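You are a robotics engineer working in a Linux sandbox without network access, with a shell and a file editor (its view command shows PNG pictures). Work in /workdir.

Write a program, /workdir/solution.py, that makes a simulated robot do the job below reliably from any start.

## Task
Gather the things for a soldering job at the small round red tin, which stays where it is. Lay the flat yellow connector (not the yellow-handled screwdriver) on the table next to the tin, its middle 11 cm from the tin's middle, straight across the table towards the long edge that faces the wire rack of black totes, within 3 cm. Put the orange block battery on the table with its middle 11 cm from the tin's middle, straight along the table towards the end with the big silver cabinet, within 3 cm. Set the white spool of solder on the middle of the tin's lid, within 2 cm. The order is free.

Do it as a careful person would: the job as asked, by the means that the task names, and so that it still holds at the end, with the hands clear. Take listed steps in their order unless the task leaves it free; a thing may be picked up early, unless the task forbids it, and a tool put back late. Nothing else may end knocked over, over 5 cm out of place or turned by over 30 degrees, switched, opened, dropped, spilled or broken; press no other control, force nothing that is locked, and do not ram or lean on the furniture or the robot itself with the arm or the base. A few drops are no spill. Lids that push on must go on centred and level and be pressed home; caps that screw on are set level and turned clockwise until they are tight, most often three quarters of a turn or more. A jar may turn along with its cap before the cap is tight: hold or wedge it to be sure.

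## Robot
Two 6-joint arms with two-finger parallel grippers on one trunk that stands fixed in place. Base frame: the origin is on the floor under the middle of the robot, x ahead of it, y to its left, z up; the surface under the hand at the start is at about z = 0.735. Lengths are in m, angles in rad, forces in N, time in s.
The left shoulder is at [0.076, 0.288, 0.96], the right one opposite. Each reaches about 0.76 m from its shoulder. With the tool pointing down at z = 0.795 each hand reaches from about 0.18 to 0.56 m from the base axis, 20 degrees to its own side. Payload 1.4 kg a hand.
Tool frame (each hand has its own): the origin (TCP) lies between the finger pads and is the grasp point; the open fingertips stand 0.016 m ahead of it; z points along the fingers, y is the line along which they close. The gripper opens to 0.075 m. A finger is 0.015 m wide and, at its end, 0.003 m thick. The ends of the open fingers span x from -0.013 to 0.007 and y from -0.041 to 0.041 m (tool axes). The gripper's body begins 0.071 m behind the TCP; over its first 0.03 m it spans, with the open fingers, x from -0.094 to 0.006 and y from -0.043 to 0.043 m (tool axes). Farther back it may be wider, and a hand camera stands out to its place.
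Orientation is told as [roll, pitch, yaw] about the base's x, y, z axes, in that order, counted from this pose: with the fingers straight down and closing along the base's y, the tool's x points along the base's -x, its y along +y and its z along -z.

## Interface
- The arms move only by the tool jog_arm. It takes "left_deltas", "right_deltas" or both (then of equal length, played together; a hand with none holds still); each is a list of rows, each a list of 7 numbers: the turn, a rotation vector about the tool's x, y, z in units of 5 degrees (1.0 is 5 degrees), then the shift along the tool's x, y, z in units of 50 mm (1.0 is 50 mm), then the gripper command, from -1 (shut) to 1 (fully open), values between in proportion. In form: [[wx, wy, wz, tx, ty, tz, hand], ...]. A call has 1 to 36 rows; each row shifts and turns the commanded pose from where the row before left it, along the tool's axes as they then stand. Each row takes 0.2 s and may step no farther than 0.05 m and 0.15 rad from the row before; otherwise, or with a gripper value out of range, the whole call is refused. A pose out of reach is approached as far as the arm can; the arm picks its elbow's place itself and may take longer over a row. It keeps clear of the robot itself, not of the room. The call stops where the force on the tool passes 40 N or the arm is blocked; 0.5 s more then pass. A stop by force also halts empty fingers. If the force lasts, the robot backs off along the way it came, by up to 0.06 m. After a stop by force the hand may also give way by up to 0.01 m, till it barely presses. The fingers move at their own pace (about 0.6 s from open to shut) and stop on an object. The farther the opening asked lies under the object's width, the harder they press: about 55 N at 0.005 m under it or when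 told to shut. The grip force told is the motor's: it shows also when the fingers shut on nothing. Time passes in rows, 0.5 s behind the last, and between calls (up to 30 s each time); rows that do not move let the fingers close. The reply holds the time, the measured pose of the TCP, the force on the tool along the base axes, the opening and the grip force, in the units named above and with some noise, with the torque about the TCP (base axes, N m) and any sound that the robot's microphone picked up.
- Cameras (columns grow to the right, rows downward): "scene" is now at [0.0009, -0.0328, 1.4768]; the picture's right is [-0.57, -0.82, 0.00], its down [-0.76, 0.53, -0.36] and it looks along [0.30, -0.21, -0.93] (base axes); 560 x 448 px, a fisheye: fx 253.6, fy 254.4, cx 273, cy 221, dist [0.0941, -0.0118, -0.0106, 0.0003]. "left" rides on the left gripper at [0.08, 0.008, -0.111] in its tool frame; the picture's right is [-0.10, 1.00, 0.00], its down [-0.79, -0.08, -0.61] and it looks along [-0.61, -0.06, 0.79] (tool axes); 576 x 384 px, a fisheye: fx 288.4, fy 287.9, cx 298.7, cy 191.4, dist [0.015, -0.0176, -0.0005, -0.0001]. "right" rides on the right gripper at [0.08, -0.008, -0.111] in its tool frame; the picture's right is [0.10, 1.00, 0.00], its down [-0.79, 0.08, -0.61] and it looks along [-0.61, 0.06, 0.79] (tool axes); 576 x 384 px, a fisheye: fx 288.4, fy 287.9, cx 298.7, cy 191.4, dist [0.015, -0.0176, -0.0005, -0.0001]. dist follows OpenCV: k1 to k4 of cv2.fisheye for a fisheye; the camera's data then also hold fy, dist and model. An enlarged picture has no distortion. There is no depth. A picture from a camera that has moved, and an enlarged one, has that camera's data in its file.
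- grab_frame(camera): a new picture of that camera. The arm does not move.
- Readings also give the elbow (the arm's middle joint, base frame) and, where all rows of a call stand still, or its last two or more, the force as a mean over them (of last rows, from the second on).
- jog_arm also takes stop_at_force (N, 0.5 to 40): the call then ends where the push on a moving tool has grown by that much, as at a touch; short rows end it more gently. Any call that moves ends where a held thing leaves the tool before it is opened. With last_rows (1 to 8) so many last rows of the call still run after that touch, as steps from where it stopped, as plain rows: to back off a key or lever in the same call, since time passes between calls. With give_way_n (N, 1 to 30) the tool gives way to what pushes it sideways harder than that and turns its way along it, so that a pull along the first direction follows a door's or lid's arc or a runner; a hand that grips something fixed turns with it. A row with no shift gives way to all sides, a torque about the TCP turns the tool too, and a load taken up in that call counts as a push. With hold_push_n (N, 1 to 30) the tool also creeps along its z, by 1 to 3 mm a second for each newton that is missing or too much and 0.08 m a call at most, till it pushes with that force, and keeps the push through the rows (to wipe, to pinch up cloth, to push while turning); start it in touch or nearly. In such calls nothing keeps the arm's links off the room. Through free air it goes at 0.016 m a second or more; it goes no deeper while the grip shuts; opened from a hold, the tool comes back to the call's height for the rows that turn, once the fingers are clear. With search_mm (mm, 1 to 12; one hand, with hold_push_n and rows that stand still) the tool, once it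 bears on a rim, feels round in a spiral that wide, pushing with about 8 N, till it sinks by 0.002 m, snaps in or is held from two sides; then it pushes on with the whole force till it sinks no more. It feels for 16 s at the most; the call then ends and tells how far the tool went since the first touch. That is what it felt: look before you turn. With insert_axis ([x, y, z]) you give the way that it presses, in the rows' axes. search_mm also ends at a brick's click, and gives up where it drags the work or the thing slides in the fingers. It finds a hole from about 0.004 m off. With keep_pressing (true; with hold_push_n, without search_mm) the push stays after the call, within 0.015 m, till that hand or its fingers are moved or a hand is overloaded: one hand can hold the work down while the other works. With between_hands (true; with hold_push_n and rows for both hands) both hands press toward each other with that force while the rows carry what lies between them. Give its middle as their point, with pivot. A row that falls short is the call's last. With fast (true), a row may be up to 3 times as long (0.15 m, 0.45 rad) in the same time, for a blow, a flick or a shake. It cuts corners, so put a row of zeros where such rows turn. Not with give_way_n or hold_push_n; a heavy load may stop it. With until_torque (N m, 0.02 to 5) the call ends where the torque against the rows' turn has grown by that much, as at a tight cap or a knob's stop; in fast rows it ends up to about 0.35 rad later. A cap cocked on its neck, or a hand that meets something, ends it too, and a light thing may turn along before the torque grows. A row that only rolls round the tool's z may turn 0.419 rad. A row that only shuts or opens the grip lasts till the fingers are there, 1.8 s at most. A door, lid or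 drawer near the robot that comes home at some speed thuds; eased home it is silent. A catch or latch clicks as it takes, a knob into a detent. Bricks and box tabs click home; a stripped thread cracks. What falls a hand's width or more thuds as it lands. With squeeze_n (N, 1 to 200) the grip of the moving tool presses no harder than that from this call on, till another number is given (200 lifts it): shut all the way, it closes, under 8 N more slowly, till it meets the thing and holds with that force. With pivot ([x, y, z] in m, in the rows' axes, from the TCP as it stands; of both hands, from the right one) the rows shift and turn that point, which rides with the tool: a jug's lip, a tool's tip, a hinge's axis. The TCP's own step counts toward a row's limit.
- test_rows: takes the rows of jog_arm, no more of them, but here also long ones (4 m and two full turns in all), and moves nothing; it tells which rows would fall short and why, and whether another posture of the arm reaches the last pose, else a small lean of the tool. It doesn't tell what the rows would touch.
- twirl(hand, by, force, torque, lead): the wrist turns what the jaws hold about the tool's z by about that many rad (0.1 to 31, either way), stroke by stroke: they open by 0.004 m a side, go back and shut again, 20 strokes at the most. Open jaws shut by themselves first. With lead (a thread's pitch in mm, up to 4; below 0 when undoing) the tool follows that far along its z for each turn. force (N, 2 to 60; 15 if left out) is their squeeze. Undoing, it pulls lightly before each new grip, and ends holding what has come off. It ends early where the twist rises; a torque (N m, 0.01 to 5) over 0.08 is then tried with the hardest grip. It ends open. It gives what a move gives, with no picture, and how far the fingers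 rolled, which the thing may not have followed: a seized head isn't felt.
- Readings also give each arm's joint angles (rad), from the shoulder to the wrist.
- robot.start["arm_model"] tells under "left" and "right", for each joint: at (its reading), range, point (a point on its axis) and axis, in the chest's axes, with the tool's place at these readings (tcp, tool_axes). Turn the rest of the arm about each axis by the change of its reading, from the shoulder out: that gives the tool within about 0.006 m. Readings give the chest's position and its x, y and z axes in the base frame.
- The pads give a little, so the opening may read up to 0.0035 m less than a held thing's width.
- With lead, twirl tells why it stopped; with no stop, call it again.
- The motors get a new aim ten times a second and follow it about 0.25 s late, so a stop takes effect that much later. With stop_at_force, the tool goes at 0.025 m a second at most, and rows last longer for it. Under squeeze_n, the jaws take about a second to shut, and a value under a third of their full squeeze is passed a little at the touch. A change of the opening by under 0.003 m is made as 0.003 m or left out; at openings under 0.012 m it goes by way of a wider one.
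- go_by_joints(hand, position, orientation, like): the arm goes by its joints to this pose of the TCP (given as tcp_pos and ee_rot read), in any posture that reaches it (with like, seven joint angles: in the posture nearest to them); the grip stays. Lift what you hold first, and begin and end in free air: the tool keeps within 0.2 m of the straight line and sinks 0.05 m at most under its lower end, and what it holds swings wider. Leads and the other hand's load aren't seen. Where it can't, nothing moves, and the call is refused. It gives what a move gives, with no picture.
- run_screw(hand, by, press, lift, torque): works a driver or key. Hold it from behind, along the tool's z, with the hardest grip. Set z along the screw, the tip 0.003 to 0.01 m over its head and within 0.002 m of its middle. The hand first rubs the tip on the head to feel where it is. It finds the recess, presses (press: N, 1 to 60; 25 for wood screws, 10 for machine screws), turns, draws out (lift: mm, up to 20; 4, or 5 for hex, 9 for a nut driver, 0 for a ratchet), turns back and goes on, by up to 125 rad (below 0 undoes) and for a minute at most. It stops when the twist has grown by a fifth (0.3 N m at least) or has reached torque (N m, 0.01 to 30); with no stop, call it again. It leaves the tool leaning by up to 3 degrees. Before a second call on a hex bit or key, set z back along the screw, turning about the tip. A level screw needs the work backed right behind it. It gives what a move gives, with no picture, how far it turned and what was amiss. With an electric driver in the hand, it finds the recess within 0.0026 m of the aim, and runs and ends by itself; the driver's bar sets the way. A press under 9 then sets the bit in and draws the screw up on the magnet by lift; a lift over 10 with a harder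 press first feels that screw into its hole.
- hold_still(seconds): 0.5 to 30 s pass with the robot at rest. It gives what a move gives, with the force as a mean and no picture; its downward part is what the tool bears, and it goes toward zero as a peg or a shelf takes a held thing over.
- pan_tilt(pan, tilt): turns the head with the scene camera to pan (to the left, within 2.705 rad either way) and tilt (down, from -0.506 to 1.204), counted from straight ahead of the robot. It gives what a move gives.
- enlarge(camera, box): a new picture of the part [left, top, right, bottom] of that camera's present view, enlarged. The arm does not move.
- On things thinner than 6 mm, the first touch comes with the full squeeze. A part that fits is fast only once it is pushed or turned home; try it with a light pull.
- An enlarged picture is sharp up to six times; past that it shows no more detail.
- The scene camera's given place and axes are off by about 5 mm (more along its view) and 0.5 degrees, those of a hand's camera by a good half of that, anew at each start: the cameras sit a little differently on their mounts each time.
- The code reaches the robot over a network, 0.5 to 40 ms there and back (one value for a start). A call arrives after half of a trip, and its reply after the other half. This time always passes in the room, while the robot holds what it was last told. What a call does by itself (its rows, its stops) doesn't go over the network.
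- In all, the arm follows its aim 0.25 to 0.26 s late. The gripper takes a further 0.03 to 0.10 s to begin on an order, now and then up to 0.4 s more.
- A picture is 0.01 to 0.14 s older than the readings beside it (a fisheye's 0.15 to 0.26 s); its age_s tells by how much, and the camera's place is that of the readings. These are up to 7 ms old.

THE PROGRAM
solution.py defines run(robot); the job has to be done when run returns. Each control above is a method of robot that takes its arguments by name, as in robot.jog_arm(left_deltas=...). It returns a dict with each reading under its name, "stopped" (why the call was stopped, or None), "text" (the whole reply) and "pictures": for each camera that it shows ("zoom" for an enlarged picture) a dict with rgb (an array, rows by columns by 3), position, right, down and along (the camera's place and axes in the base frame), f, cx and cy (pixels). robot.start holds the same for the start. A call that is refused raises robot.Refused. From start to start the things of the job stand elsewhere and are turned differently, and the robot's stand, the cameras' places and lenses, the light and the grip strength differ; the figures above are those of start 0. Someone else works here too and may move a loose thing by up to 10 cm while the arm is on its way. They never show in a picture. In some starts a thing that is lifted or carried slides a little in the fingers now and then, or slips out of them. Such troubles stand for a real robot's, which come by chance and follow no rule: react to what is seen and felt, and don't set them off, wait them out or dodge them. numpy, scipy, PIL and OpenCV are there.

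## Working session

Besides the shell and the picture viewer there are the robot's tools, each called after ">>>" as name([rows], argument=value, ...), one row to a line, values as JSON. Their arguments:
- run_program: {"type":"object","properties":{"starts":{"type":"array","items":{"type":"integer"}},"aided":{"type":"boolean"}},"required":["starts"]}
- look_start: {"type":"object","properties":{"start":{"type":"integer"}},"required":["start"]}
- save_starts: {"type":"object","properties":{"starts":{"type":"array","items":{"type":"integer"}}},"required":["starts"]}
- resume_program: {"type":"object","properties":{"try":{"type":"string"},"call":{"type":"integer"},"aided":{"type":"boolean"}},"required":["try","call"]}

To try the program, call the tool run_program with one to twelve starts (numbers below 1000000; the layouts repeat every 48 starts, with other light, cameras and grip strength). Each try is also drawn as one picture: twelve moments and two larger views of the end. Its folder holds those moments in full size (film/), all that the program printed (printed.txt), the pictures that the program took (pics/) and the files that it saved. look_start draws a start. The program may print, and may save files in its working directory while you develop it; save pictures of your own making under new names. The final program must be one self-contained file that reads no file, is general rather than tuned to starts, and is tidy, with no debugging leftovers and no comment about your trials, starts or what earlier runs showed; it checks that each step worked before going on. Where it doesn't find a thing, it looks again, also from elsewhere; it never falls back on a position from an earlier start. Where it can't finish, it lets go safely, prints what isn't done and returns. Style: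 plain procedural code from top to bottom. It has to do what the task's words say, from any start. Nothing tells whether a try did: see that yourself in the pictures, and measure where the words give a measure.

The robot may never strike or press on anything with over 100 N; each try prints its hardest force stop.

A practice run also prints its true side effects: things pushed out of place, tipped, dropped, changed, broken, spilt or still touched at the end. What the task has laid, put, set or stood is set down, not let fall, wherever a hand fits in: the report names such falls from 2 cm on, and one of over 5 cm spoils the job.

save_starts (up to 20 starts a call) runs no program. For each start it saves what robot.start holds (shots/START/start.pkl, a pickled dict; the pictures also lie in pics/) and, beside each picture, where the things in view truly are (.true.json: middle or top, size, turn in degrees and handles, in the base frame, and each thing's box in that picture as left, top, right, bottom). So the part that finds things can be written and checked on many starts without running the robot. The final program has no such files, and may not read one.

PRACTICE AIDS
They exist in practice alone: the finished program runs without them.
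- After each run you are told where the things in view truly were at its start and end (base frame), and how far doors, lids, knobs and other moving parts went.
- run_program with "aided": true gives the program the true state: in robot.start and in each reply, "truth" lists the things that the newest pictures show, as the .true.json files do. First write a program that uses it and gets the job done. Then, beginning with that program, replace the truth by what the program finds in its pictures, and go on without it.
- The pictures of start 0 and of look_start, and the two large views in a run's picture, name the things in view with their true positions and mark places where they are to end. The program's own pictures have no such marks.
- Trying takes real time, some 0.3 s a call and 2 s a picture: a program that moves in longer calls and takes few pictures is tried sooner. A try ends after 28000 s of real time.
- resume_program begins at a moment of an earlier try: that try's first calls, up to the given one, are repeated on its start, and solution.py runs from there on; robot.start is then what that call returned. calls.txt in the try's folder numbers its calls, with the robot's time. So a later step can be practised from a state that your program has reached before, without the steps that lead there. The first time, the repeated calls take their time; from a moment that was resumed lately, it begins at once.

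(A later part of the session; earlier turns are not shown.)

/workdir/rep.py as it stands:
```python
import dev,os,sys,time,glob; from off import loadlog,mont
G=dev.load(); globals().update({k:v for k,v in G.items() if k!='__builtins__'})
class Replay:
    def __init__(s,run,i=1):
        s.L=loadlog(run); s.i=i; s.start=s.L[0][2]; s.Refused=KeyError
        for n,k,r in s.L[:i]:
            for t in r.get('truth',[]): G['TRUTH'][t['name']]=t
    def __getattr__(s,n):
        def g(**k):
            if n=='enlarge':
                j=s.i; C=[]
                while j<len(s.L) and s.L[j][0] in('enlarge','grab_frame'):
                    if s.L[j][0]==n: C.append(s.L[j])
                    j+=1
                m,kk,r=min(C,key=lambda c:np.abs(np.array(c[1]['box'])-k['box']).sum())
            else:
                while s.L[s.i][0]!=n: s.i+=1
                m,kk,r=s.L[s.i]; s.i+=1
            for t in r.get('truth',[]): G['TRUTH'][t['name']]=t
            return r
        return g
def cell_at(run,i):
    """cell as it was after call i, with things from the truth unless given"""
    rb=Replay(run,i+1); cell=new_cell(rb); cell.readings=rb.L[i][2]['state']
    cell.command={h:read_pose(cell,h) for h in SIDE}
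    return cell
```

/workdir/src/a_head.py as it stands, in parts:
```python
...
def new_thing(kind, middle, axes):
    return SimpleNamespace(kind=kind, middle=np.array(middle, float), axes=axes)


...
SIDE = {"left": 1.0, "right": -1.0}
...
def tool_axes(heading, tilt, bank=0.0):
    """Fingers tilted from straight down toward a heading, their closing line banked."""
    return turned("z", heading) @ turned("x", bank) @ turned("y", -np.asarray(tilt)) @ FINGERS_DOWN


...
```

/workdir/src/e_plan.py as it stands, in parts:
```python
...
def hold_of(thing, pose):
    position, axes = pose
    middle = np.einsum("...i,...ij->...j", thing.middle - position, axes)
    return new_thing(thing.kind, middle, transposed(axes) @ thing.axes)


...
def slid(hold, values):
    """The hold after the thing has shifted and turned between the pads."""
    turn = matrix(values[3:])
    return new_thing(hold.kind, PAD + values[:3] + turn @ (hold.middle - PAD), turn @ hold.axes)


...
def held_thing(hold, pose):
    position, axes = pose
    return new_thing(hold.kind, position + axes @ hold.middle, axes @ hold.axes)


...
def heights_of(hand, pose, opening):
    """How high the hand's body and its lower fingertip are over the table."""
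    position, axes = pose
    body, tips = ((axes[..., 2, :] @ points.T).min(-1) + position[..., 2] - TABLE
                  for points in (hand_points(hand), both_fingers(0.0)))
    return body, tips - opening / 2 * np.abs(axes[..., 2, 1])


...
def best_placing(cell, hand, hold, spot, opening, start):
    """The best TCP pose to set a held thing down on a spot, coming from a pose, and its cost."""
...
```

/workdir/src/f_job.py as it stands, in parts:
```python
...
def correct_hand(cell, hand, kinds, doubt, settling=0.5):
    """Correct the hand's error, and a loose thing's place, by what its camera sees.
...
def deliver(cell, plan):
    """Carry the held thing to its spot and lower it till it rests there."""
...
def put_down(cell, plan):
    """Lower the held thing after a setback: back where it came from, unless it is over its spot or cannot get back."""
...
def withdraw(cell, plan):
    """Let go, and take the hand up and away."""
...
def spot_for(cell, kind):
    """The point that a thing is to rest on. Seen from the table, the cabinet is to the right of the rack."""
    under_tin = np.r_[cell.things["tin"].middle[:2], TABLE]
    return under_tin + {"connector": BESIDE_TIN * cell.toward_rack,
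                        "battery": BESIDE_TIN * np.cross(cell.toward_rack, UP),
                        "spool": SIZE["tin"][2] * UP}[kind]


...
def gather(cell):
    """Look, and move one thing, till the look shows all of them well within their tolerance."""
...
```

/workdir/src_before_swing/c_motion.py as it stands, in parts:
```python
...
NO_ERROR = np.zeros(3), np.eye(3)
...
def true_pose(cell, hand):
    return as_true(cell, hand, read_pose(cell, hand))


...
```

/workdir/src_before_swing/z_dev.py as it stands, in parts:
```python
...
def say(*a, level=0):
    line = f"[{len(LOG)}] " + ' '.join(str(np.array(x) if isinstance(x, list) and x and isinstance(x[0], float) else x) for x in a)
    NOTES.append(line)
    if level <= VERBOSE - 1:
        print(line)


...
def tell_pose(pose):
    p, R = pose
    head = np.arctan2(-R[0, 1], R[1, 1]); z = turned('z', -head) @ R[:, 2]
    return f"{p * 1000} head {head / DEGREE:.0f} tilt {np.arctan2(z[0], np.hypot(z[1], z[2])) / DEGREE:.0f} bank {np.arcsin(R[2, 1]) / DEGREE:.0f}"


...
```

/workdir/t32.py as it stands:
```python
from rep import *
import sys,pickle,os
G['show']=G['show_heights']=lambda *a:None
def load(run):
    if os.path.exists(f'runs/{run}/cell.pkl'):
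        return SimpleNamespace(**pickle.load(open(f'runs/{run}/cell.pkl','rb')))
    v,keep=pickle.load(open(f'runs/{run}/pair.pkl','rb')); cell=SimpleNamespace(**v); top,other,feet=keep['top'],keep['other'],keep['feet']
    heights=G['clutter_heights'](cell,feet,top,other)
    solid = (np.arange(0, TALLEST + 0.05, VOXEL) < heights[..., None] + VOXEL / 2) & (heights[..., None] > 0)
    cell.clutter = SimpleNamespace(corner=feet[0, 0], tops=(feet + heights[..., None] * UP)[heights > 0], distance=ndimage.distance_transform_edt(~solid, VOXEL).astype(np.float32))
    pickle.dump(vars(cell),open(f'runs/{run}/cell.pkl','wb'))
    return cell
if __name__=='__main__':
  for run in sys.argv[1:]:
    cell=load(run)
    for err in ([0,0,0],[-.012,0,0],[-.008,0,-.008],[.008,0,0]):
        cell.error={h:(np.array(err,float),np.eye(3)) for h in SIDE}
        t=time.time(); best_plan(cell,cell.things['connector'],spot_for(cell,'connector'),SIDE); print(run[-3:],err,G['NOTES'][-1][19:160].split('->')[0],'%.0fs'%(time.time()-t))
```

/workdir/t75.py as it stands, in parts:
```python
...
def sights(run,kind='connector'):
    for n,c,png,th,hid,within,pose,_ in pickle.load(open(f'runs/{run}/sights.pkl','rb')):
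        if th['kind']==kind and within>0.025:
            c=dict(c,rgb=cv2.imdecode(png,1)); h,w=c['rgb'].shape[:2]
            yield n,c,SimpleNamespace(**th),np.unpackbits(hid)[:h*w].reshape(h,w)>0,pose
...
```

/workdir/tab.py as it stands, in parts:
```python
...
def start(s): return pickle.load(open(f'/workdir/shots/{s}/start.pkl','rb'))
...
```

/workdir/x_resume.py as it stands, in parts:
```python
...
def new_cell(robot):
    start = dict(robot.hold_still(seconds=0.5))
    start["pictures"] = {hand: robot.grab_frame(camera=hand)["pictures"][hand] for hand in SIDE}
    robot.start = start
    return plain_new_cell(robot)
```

View /workdir/pics/a.jpg

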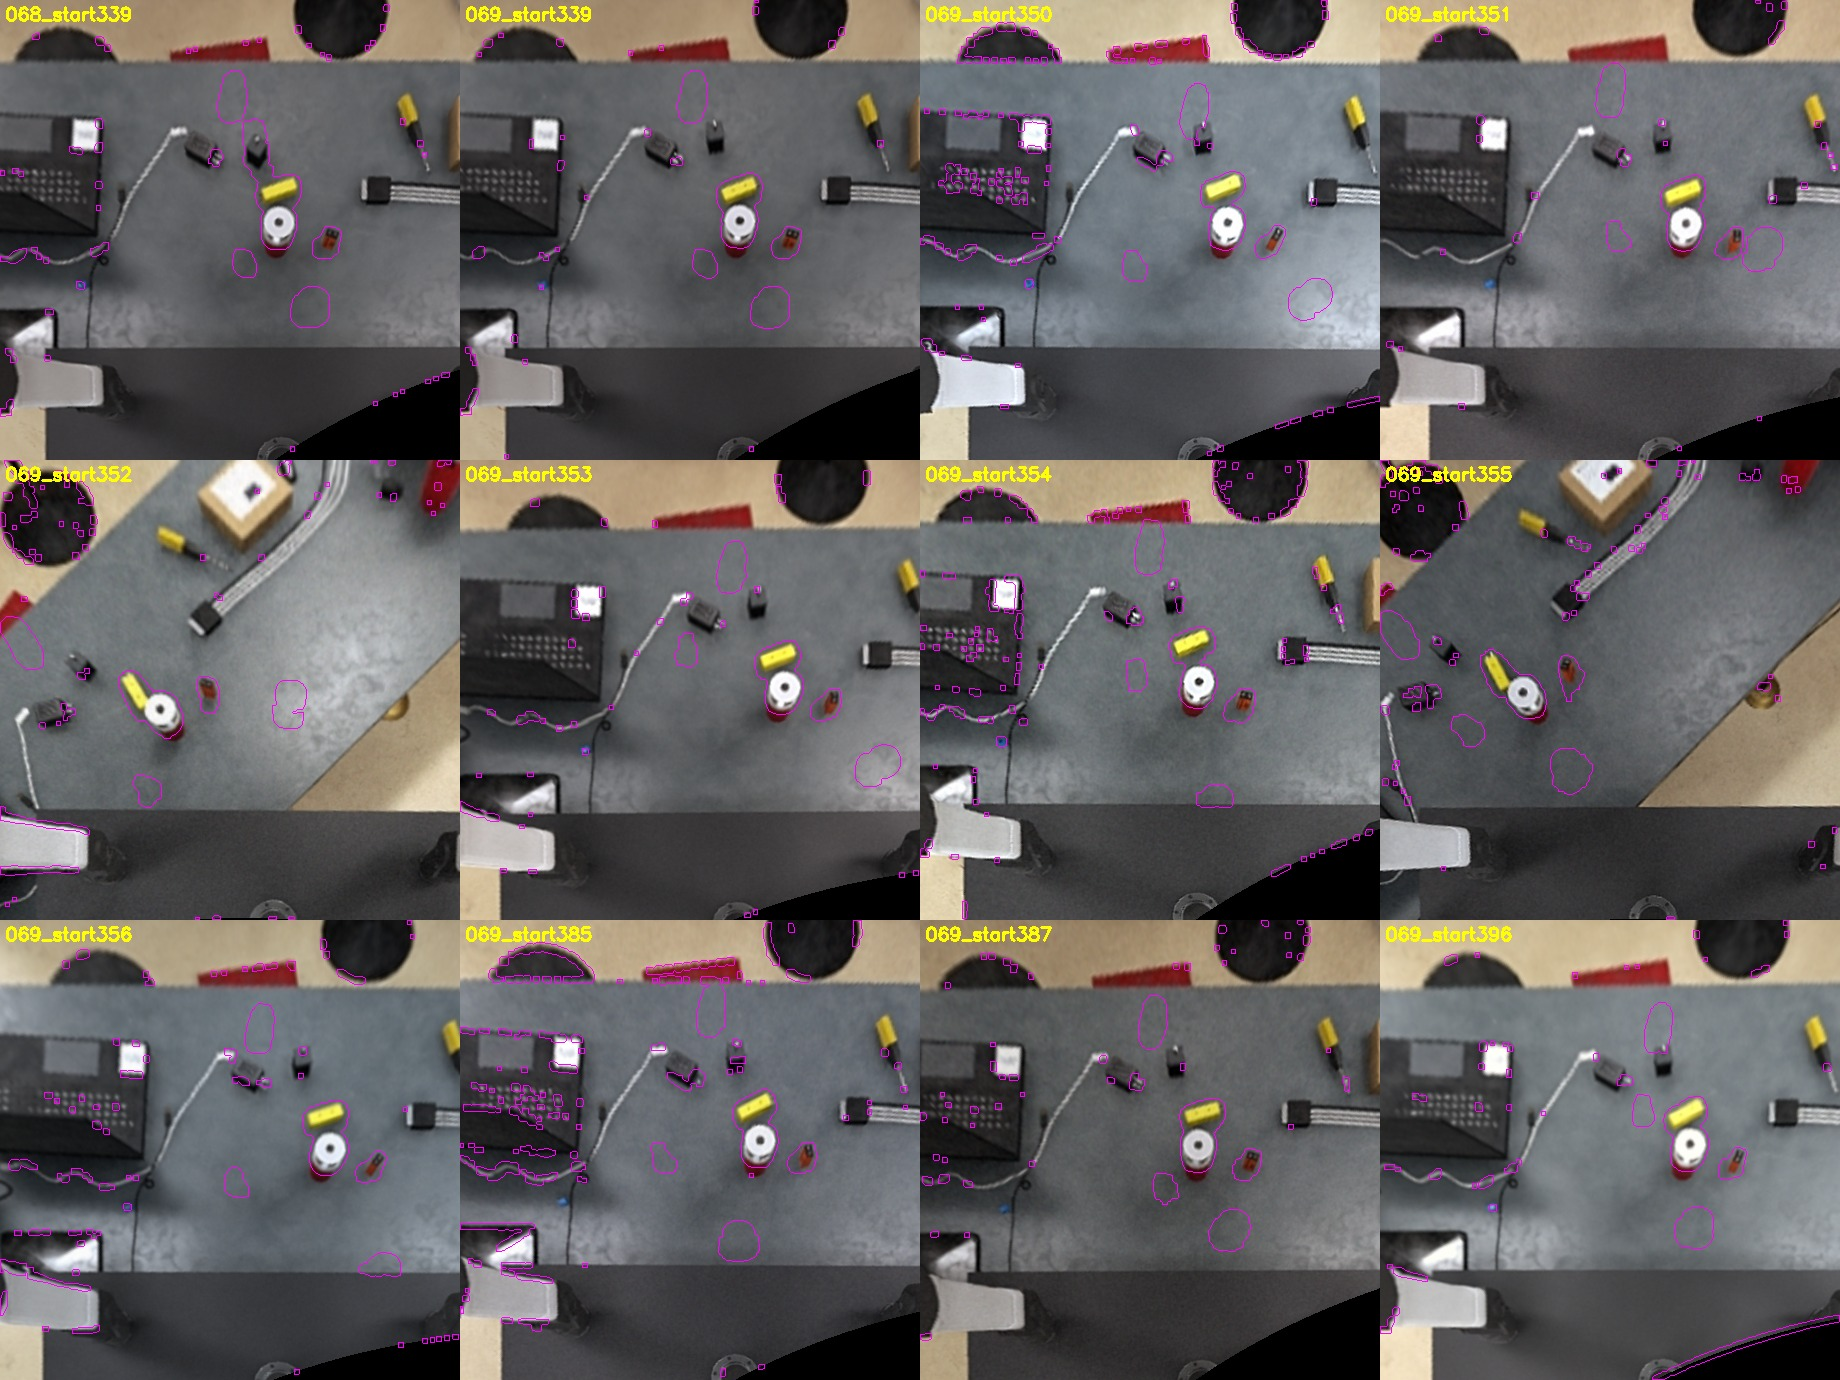

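```bash
cd /workdir && python chk.py 068 && cp pics/a.jpg pics/c068.jpg && python chk.py 065 && cp pics/a.jpg pics/c065.jpg && python chk.py 064 && cp pics/a.jpg pics/c064.jpg; grep -h "SETBACK\|STOP" runs/069*/notes.txt | cut -c1-150
```

```text
[193] STOP right stopped in row 4 (right hand): the held thing left the tool; the commanded pose is now the measured one [ 0.4  0.2 -1.5] [2.9 2.5 5.2
[194] SETBACK stopped in row 4 (right hand): the held thing left the tool; the commanded pose is now the measured one
[196] SETBACK the spool is not where it was
[180] SETBACK the spool is not where it was
[188] SETBACK the spool is not where it was
[182] SETBACK the spool is not where it was
```

View /workdir/pics/c068.jpg

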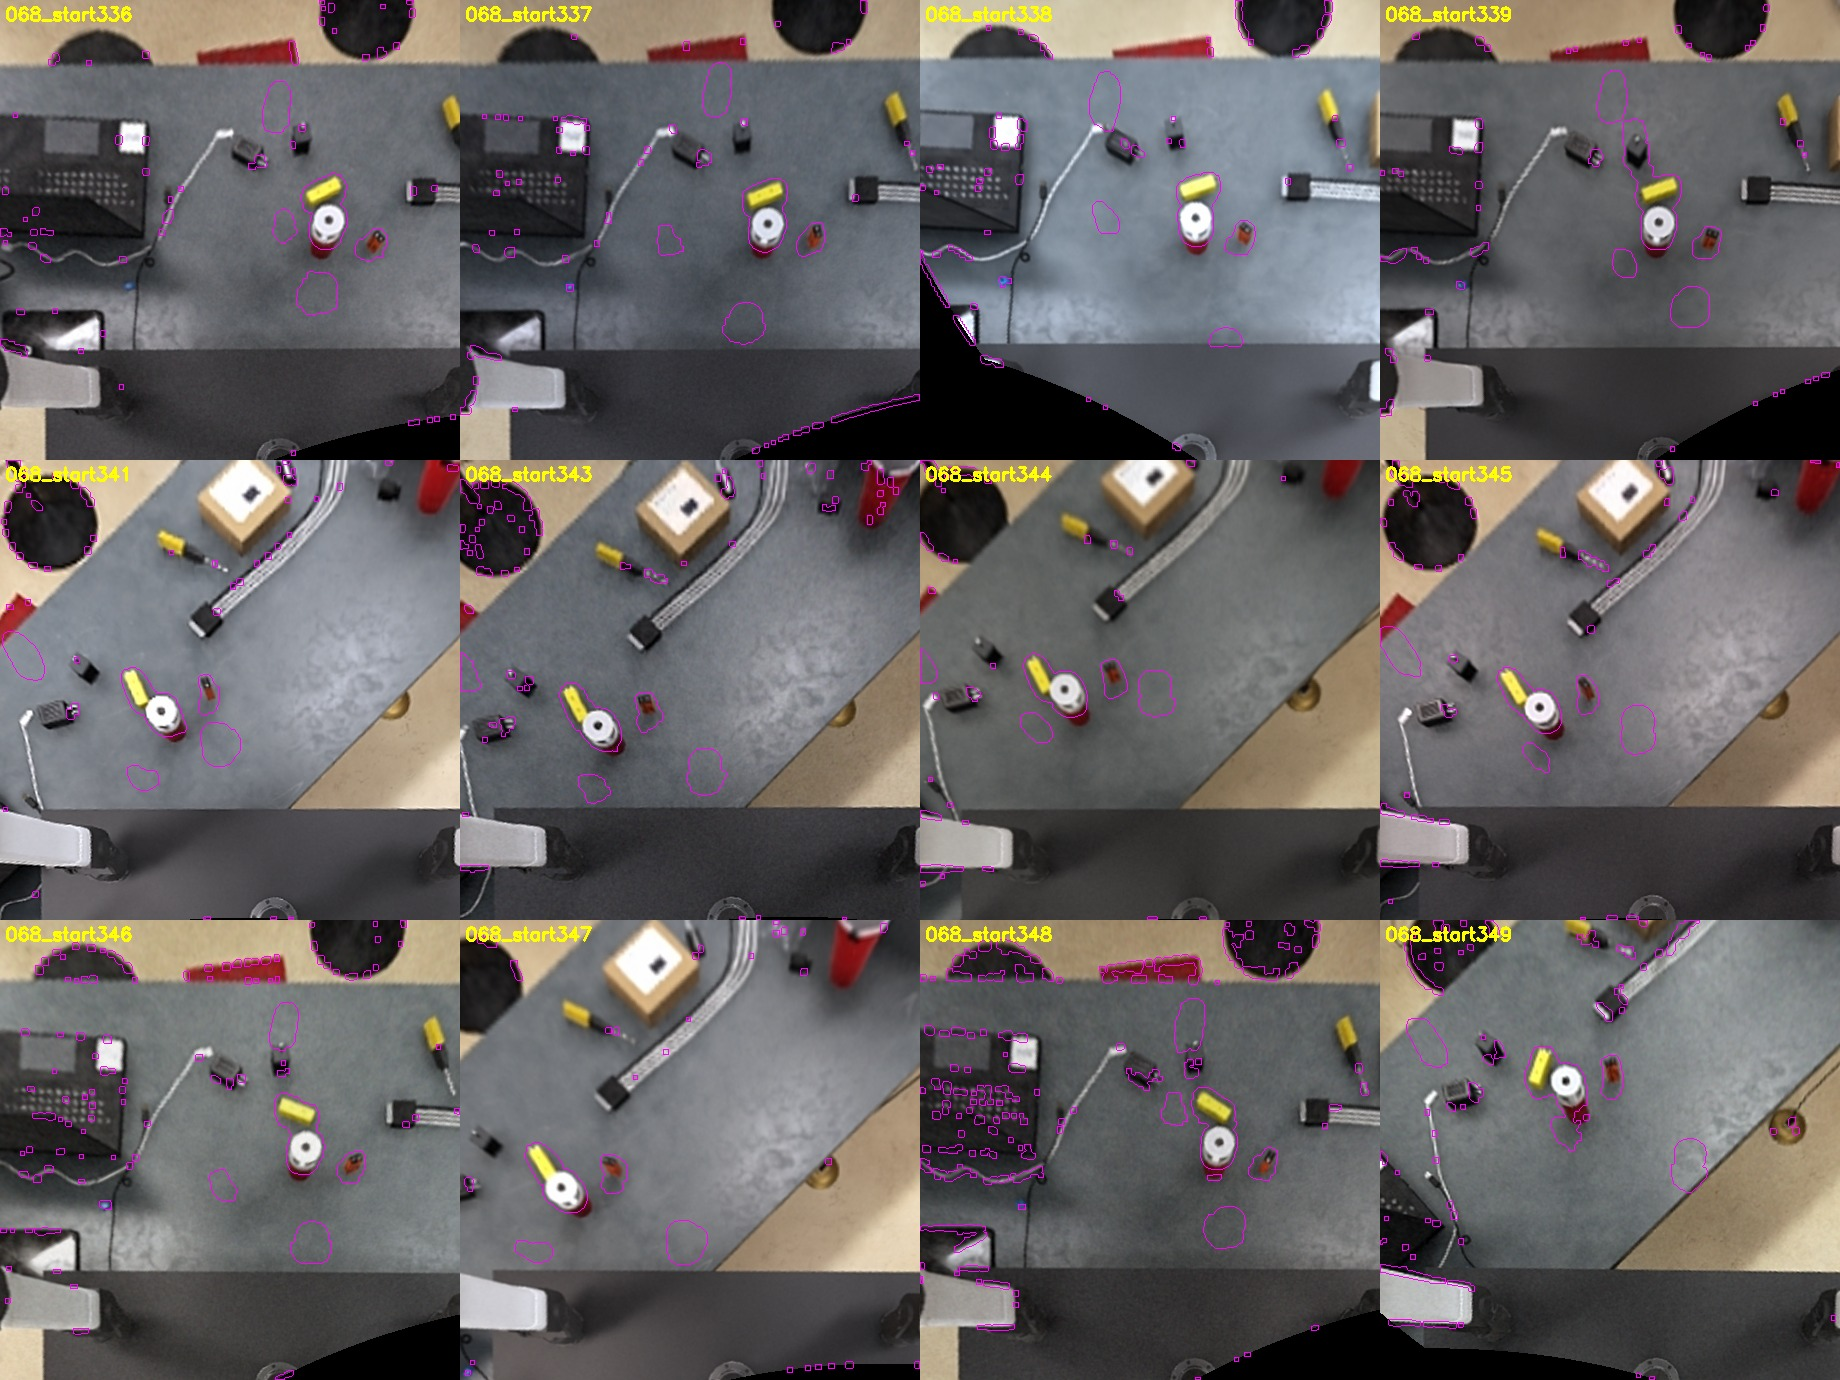

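View /workdir/pics/c065.jpg

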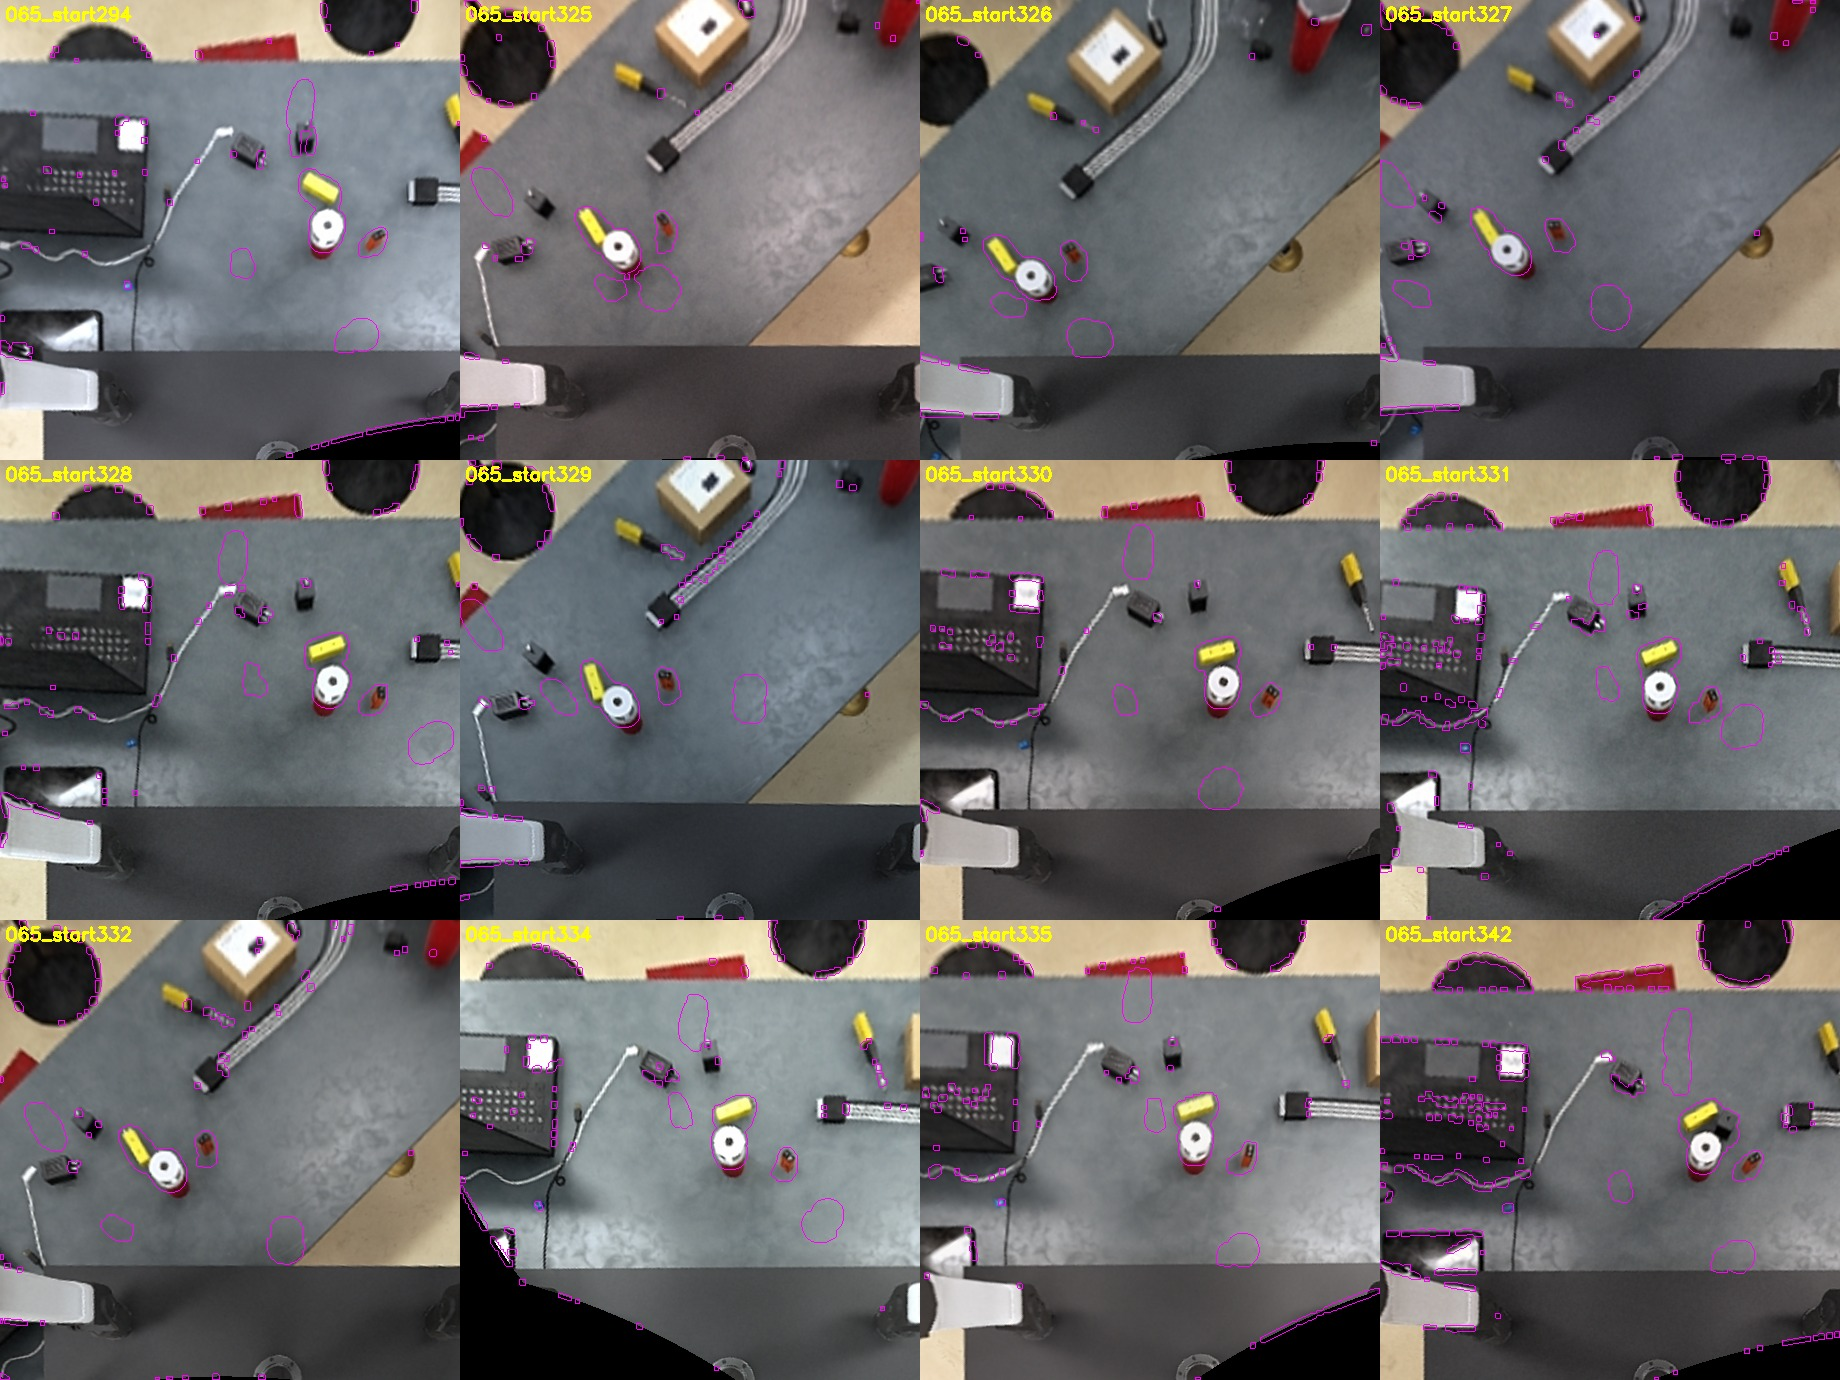

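```bash
cd /workdir && cat build.py | head -40; ls *.py | tr '\n' ' '; sed -n 124,136p runs/068_start339/calls.txt | cut -c1-140; cat > t96.py <<'E'
from t32 import *
cell=load('068_start339'); cell.error={h:NO_ERROR for h in SIDE}; cell.failed=[]
for n,c,png,th,hid,within,pose,_ in pickle.load(open('runs/068_start339/sights.pkl','rb')):
    if n==132 and within<0.025:
        hold=hold_of(SimpleNamespace(**th),pose); print('hold',hold.middle.tolist(),hold.axes.tolist())
        h2=slid(hold,np.r_[.0157,-.0016,.0211,np.radians([-10.8,36.4,-2.4])])
        end,cost=best_placing(cell,'left',h2,spot_for(cell,'connector'),0.06,pose); t=held_thing(h2,end)
        print(cost,tell_pose(end),t.middle*1000,np.degrees(np.arccos(abs(t.axes[2,2]))),heights_of('left',end,0.06))
E
python t96.py
```

```text
import glob,sys,re
mode=sys.argv[1] if len(sys.argv)>1 else 'dev'
src=''.join(open(f).read() for f in sorted(glob.glob('/workdir/src/[a-y]_*.py')))
if mode=='final':
    src=''.join(l for l in src.splitlines(True) if not l.rstrip().endswith('#dev'))
else:
    for f in sys.argv[2:]: src+='\n\n'+open(f).read()
    src+=open('/workdir/src/z_dev.py').read()
compile(src,'solution.py','exec')
open('/workdir/solution.py','w').write(src); print(len(src.splitlines()),'lines')
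build.py cal1.py camerr.py chk.py col.py dev.py e1.py e2.py e3.py ed.py explib.py farplan.py grid.py hv.py kin.py lg.py off.py raw.py rep.py res.py sg.py solution.py st1.py sv.py t1.py t10.py t11.py t12.py t13.py t14.py t15.py t16.py t17.py t18.py t19.py t2.py t20.py t21.py t22.py t23.py t24.py t3.py t30.py t31.py t32.py t4.py t40.py t41.py t42.py t43.py t44.py t45.py t5.py t50.py t51.py t52.py t53.py t54.py t55.py t56.py t57.py t6.py t60.py t61.py t62.py t63.py t64.py t65.py t66.py t67.py t68.py t69.py t7.py t70.py t71.py t72.py t73.py t74.py t75.py t76.py t77.py t78.py t79.py t8.py t80.py t81.py t82.py t83.py t84.py t85.py t9.py t90.py t91.py t92.py t93.py t94.py t95.py tab.py unused.py vis0.py x_data.py x_drag.py x_drag2.py x_look.py x_open.py x_plate.py x_resume.py x_sing.py x_sink.py x_survey.py 124 208.4 s hold_still
125 208.4 s enlarge
126 216.6 s jog_arm
127 217.7 s jog_arm
128 218.8 s hold_still
129 218.8 s enlarge
130 220.1 s hold_still
131 220.1 s enlarge
132 223.4 s jog_arm
133 224.9 s jog_arm
134 226.5 s jog_arm
135 228.0 s jog_arm
136 229.6 s jog_arm
hold [-0.006860751495785732, 0.0013114990725172945, 0.01807601524352938] [[-0.4803705408254898, -0.12199101193249415, -0.8685403482364653], [-0.2232644735045248, 0.9746656012807744, -0.013414192138803545], [0.8481728116237733, 0.18747042083399557, -0.4954369010626405]]
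21.281887843714166 [507.2  21.2 794.9] head -58 tilt 65 bank -1 [523.2  -1.7 764.2] 31.9984836543755 (np.float64(0.016618561934060305), np.float64(0.048228615231446365))
```

```bash
cd /workdir && cat x_resume.py | head -40; cat > x_swung.py <<'E'
def run(robot):
    v = pickle.load(open('/workdir/runs/068_start339/cell_plain.pkl', 'rb'))
    cell = new_cell(robot)
    cell.things = {k: SimpleNamespace(**t) for k, t in v['things'].items()}
    cell.clutter = SimpleNamespace(**v['clutter']); cell.toward_rack = v['toward_rack']; cell.home_pan = v['home_pan']
    cell.things['battery'].middle = np.array([0.4176, -0.116, 0.759])
    hand = 'left'; cell.opening[hand] = 0
    robot.start['pictures'][hand] = robot.grab_frame(camera=hand)['pictures'][hand]
    hold = new_thing('connector', [-0.00686, 0.00131, 0.01808], np.array([[-0.4803705408254898, -0.12199101193249415, -0.8685403482364653], [-0.2232644735045248, 0.9746656012807744, -0.013414192138803545], [0.8481728116237733, 0.18747042083399557, -0.4954369010626405]]))
    plan = SimpleNamespace(hand=hand, hold=hold, grip=(np.array([.708, .094, .753]), tool_axes(-0.03, 0.87, -0.12)), opening=0.06, spot=spot_for(cell, 'connector'))
    cell.things['connector'] = held_thing(hold, true_pose(cell, hand))
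    correct_hand(cell, hand, ['tin'], 1)
    try:
        deliver(cell, plan)
    except Setback as setback:
        say('SETBACK', setback); put_down(cell, plan)
    withdraw(cell, plan)
    gather(cell)
E
python - <<'E'
from t32 import *
c=load('068_start339')
pickle.dump(dict(things={k:vars(t) for k,t in c.things.items()},clutter=vars(c.clutter),toward_rack=c.toward_rack,home_pan=c.home_pan),open('runs/068_start339/cell_plain.pkl','wb'))
E
python build.py dev x_swung.py
```

```text
plain_new_cell = new_cell


def new_cell(robot):
    start = dict(robot.hold_still(seconds=0.5))
    start["pictures"] = {hand: robot.grab_frame(camera=hand)["pictures"][hand] for hand in SIDE}
    robot.start = start
    return plain_new_cell(robot)
1867 lines
```

>>> resume_program(try="068_start339", call=128)

```text
start 339: the program ran to its end; ended at 294 s after 57 calls; force stops 0; side effects: none; picture: runs/070_start339/film.png
truly, at the start (base frame, m): thermocouple connector middle [0.731, 0.093, 0.746], turned -104.0 degrees; work table top [0.59, -0.1, 0.735], turned -90.0 degrees; block battery middle [0.369, 0.072, 0.759], turned -110.0 degrees; solder spool middle [0.276, -0.076, 0.75], turned -142.0 degrees; flux tin lid middle [0.41, 0.0, 0.788], turned -90.0 degrees; laptop lid middle [0.408, 0.567, 0.871], turned to 107.0 degrees (shut 0.0, open 135.0); blower stand middle [0.187, 0.589, 0.948], turned -90.0 degrees; blower lead middle [0.097, 0.667, 1.007]; splice connector middle [0.325, 0.42, 0.74], turned -70.0 degrees; motor connector middle [0.525, -0.214, 0.745], turned -90.0 degrees; inline regulator middle [0.097, 0.667, 0.863], turned -90.0 degrees; rubber grommet middle [0.379, 0.375, 0.738], turned -90.0 degrees; flux tin middle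 [0.41, 0.0, 0.763], turned -90.0 degrees; usb cable middle [0.461, 0.425, 0.737]; regulator lead middle [0.097, 0.667, 0.75]; usb plug middle [0.416, 0.694, 0.738], turned 80.0 degrees
truly, at the end (base frame, m): thermocouple connector middle [0.532, -0.009, 0.746], turned -152.0 degrees; work table top [0.59, -0.1, 0.735], turned -90.0 degrees; block battery middle [0.414, -0.113, 0.759], turned -110.0 degrees; solder spool middle [0.276, -0.076, 0.75], turned -142.0 degrees; flux tin lid middle [0.41, 0.0, 0.788], turned -90.0 degrees; flux tin middle [0.41, 0.0, 0.763], turned -90.0 degrees; motor connector middle [0.525, -0.214, 0.745], turned -90.0 degrees; stepper motor middle [0.6, 0.041, 0.764], turned -124.0 degrees; power adapter middle [0.606, 0.152, 0.749], turned 60.0 degrees
truly, parts that move: laptop lid turns from 0 (shut) to 135 (open) degrees: 107 at the start, 107 to 107 on the way, 107 at the end; carton lid turns from 0 (shut) to 150 (open) degrees: -0 at the start, -0 to -0 on the way, -0 at the end
^^^^^^^^^^^^^^^^^^^^^^^^^^^^^^^^^^^^^^^^^^^^^^^^^^^^^^^^^^
  File "solution.py", line 1477, in <genexpr>
    if not any(correct_hand(cell, plan.hand, [kind, "tin"], doubt, settling) for settling in (0.5, 3.0)):
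               ~~~~~~~~~~~~^^^^^^^^^^^^^^^^^^^^^^^^^^^^^^^^^^^^^^^^^^^^^^^^^
  File "solution.py", line 1405, in correct_hand
    best, in_sight = sight_of(cell, hand, cell.things[kinds[0]], doubt)
                     ~~~~~~~~^^^^^^^^^^^^^^^^^^^^^^^^^^^^^^^^^^^^^^^^^^
  File "solution.py", line 1382, in sight_of
    close = hand_close_up(cell, hand, thing, 0.07)
  File "solution.py", line 1342, in hand_close_up
    camera = hand_camera(cell, hand)
  File "solution.py", line 802, in hand_camera
    return ridden(cell.robot.start["pictures"][hand], read_pose(cell, hand, cell.robot.start), true_pose(cell, hand))
                  ~~~~~~~~~~~~~~~~~~~~~~~~~~~~^^^^^^
KeyError: 'right'
```

```bash
cd /workdir && grep -v "  hold " runs/070_start339/notes.txt | head -45 | cut -c1-150; python build.py final; python unused.py | cut -c1-600
```

```text
[4]   saw tin (0.99, 'colour', array([ 1. , -4.6,  0.3, -0.1, -1.3,  1.7,  0. ,  0. ,  0. ]))
[4]   error [ 1.  -4.6  0.3] [-0.1 -1.3  1.7]
[6]   held at [518.7   1.  803.7] yaw -63 LYING  0.58
[6]   placing 21.29 [507.2  21.3 795. ] head -58 tilt 65 bank -1
[9]   saw tin (1.0, 'colour', array([-1.5, -3.7,  2.2,  0.1, -0. , -0.4,  0. ,  0. ,  0. ]))
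[9]   error [-1.1 -7.3  3.2] [-0.  -1.3  1.3]
[11]   held at [519.  -10.1 823.6] yaw -61 LYING  0.92
[11]   placing 21.44 [507.   22.8 794.3] head -58 tilt 66 bank -1
[11]    ease [-3.9 -8.7 19.9] [ 1.1 -0.1 -1.1] lead [2.6 3.4 1.1] [ 3.1 -1.9 -1.7] 
[12]    ease [ 4.9 -0.9 14.1] [-0.7 -1.6  0. ] lead [ -2.4   4.4 -13. ] [-0.4 -0.9  1.5] 
[13]    ease [ 1.6 -0.5  8.5] [-0.4 -1.1 -0.1] lead [ -1.3   4.4 -13.2] [ 0.1 -0.5  2.1] 
[14]    ease [-0.  -0.   3.2] [-0.1 -0.3  0. ] lead [ -0.9   4.3 -13.9] [0.9 0.1 1.9] 
[14]    ease [-0.  -0.  25.2] [-0.1 -0.3  0. ] lead [ -0.9   4.3 -13.9] [0.9 0.1 1.9] 
[15]    ease [-2.7  1.5  3.5] [0.3 1.  0.1] lead [ 1.2  3.  -8.6] [-3.   1.5  1.1] 
[16]    ease [-1.1 -0.  -0.3] [-0.   0.2  0. ] lead [ 2.2  3.1 -8.3] [-3.3  2.1  2.1] 
[17]    down [506.5  22.2 809.9] lead [ 1.6  3.6 -8.2] [-4.3  1.4  2.5]
[18]    down [506.6  22.3 807.7] lead [ 1.5  3.5 -8. ] [-3.2  2.3  2.6]
[19]    down [507.   22.1 806.2] lead [ 1.1  3.7 -8.5] [-1.8  0.9  1.4]
[20]    down [506.8  22.2 803.9] lead [ 1.3  3.6 -8.2] [-2.8  1.1  2.2]
[21]    down [506.9  21.9 802.9] lead [ 1.2  3.9 -9.2] [-2.6  1.6  1.5]
[22]    down [506.4  21.8 799.3] lead [ 1.7  4.  -7.6] [-2.6  0.9  1.9]
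[23]    down [507.5  22.3 797.5] lead [ 0.6  3.5 -7.8] [-2.4  2.   2.7]
[24]    down [507.4  22.2 795.7] lead [ 0.7  3.6 -8. ] [-3.3  1.4  2.7]
[25]    down [508.3  23.1 795.5] lead [-0.2  2.7 -9.8] [-1.1 -0.5  1.5]
[26]    down [507.5  22.7 792.9] lead [ 0.6  3.1 -9.2] [-4.1  2.4  3.3]
[27]    down [508.3  21.8 792.3] lead [ -0.3   4.  -10.6] [-4.2  1.6  2.2]
[28]    down [509.6  21.5 792. ] lead [ -1.6   4.4 -12.3] [-4.   0.9  3.4]
[29]    down [510.1  21.1 791.7] lead [ -2.1   4.8 -14. ] [-4.   1.3  3.4]
[30]    down [511.6  20.5 791.6] lead [ -3.6   5.4 -15.9] [-3.1  0.9  3.3]
[31]    down [513.   19.7 791. ] lead [ -5.    6.2 -17.3] [-0.8 -0.3  2.5]
[32]   touch [ 6.1 -3.  -2.8]
[40] find scene spool [278.9 -78.8 750.5] yaw 1  1.0
[41] find scene tin [413.1  -2.2 764.5] yaw 4  0.96
[42] find scene battery [ 417.6 -116.1  759. ] yaw 70  0.99
[43] find scene connector [533.4  -7.  746. ] yaw 118  1.0
[43]   off connector [10.3 -5.3  0. ]
[43]   off battery [ 4.  -3.8  0. ]
[43]   off spool [-134.2  -76.6  -59. ]
[55] warp [ 1.  -0.   3.5 -0.   1.   6.4 -0.  -0.   1. ]
[55] plan spool right cost 1.7 (place 0.6) [276.1 -82.2 755.3] head 50 tilt 3 bank 0 pad [ 0.  0. -2.] open 75 gaps [49.5 46.6 77.8] spare 196 -> [410
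Traceback (most recent call last):
  File "solution.py", line 1857, in run
    plain_run(Log(robot))
    ~~~~~~~~~^^^^^^^^^^^^
  File "solution.py", line 1732, in run
1684 lines
unused ['run']
undefined set()
long []
[]
```

```bash
cd /workdir && python build.py dev
```

```text
1847 lines
```

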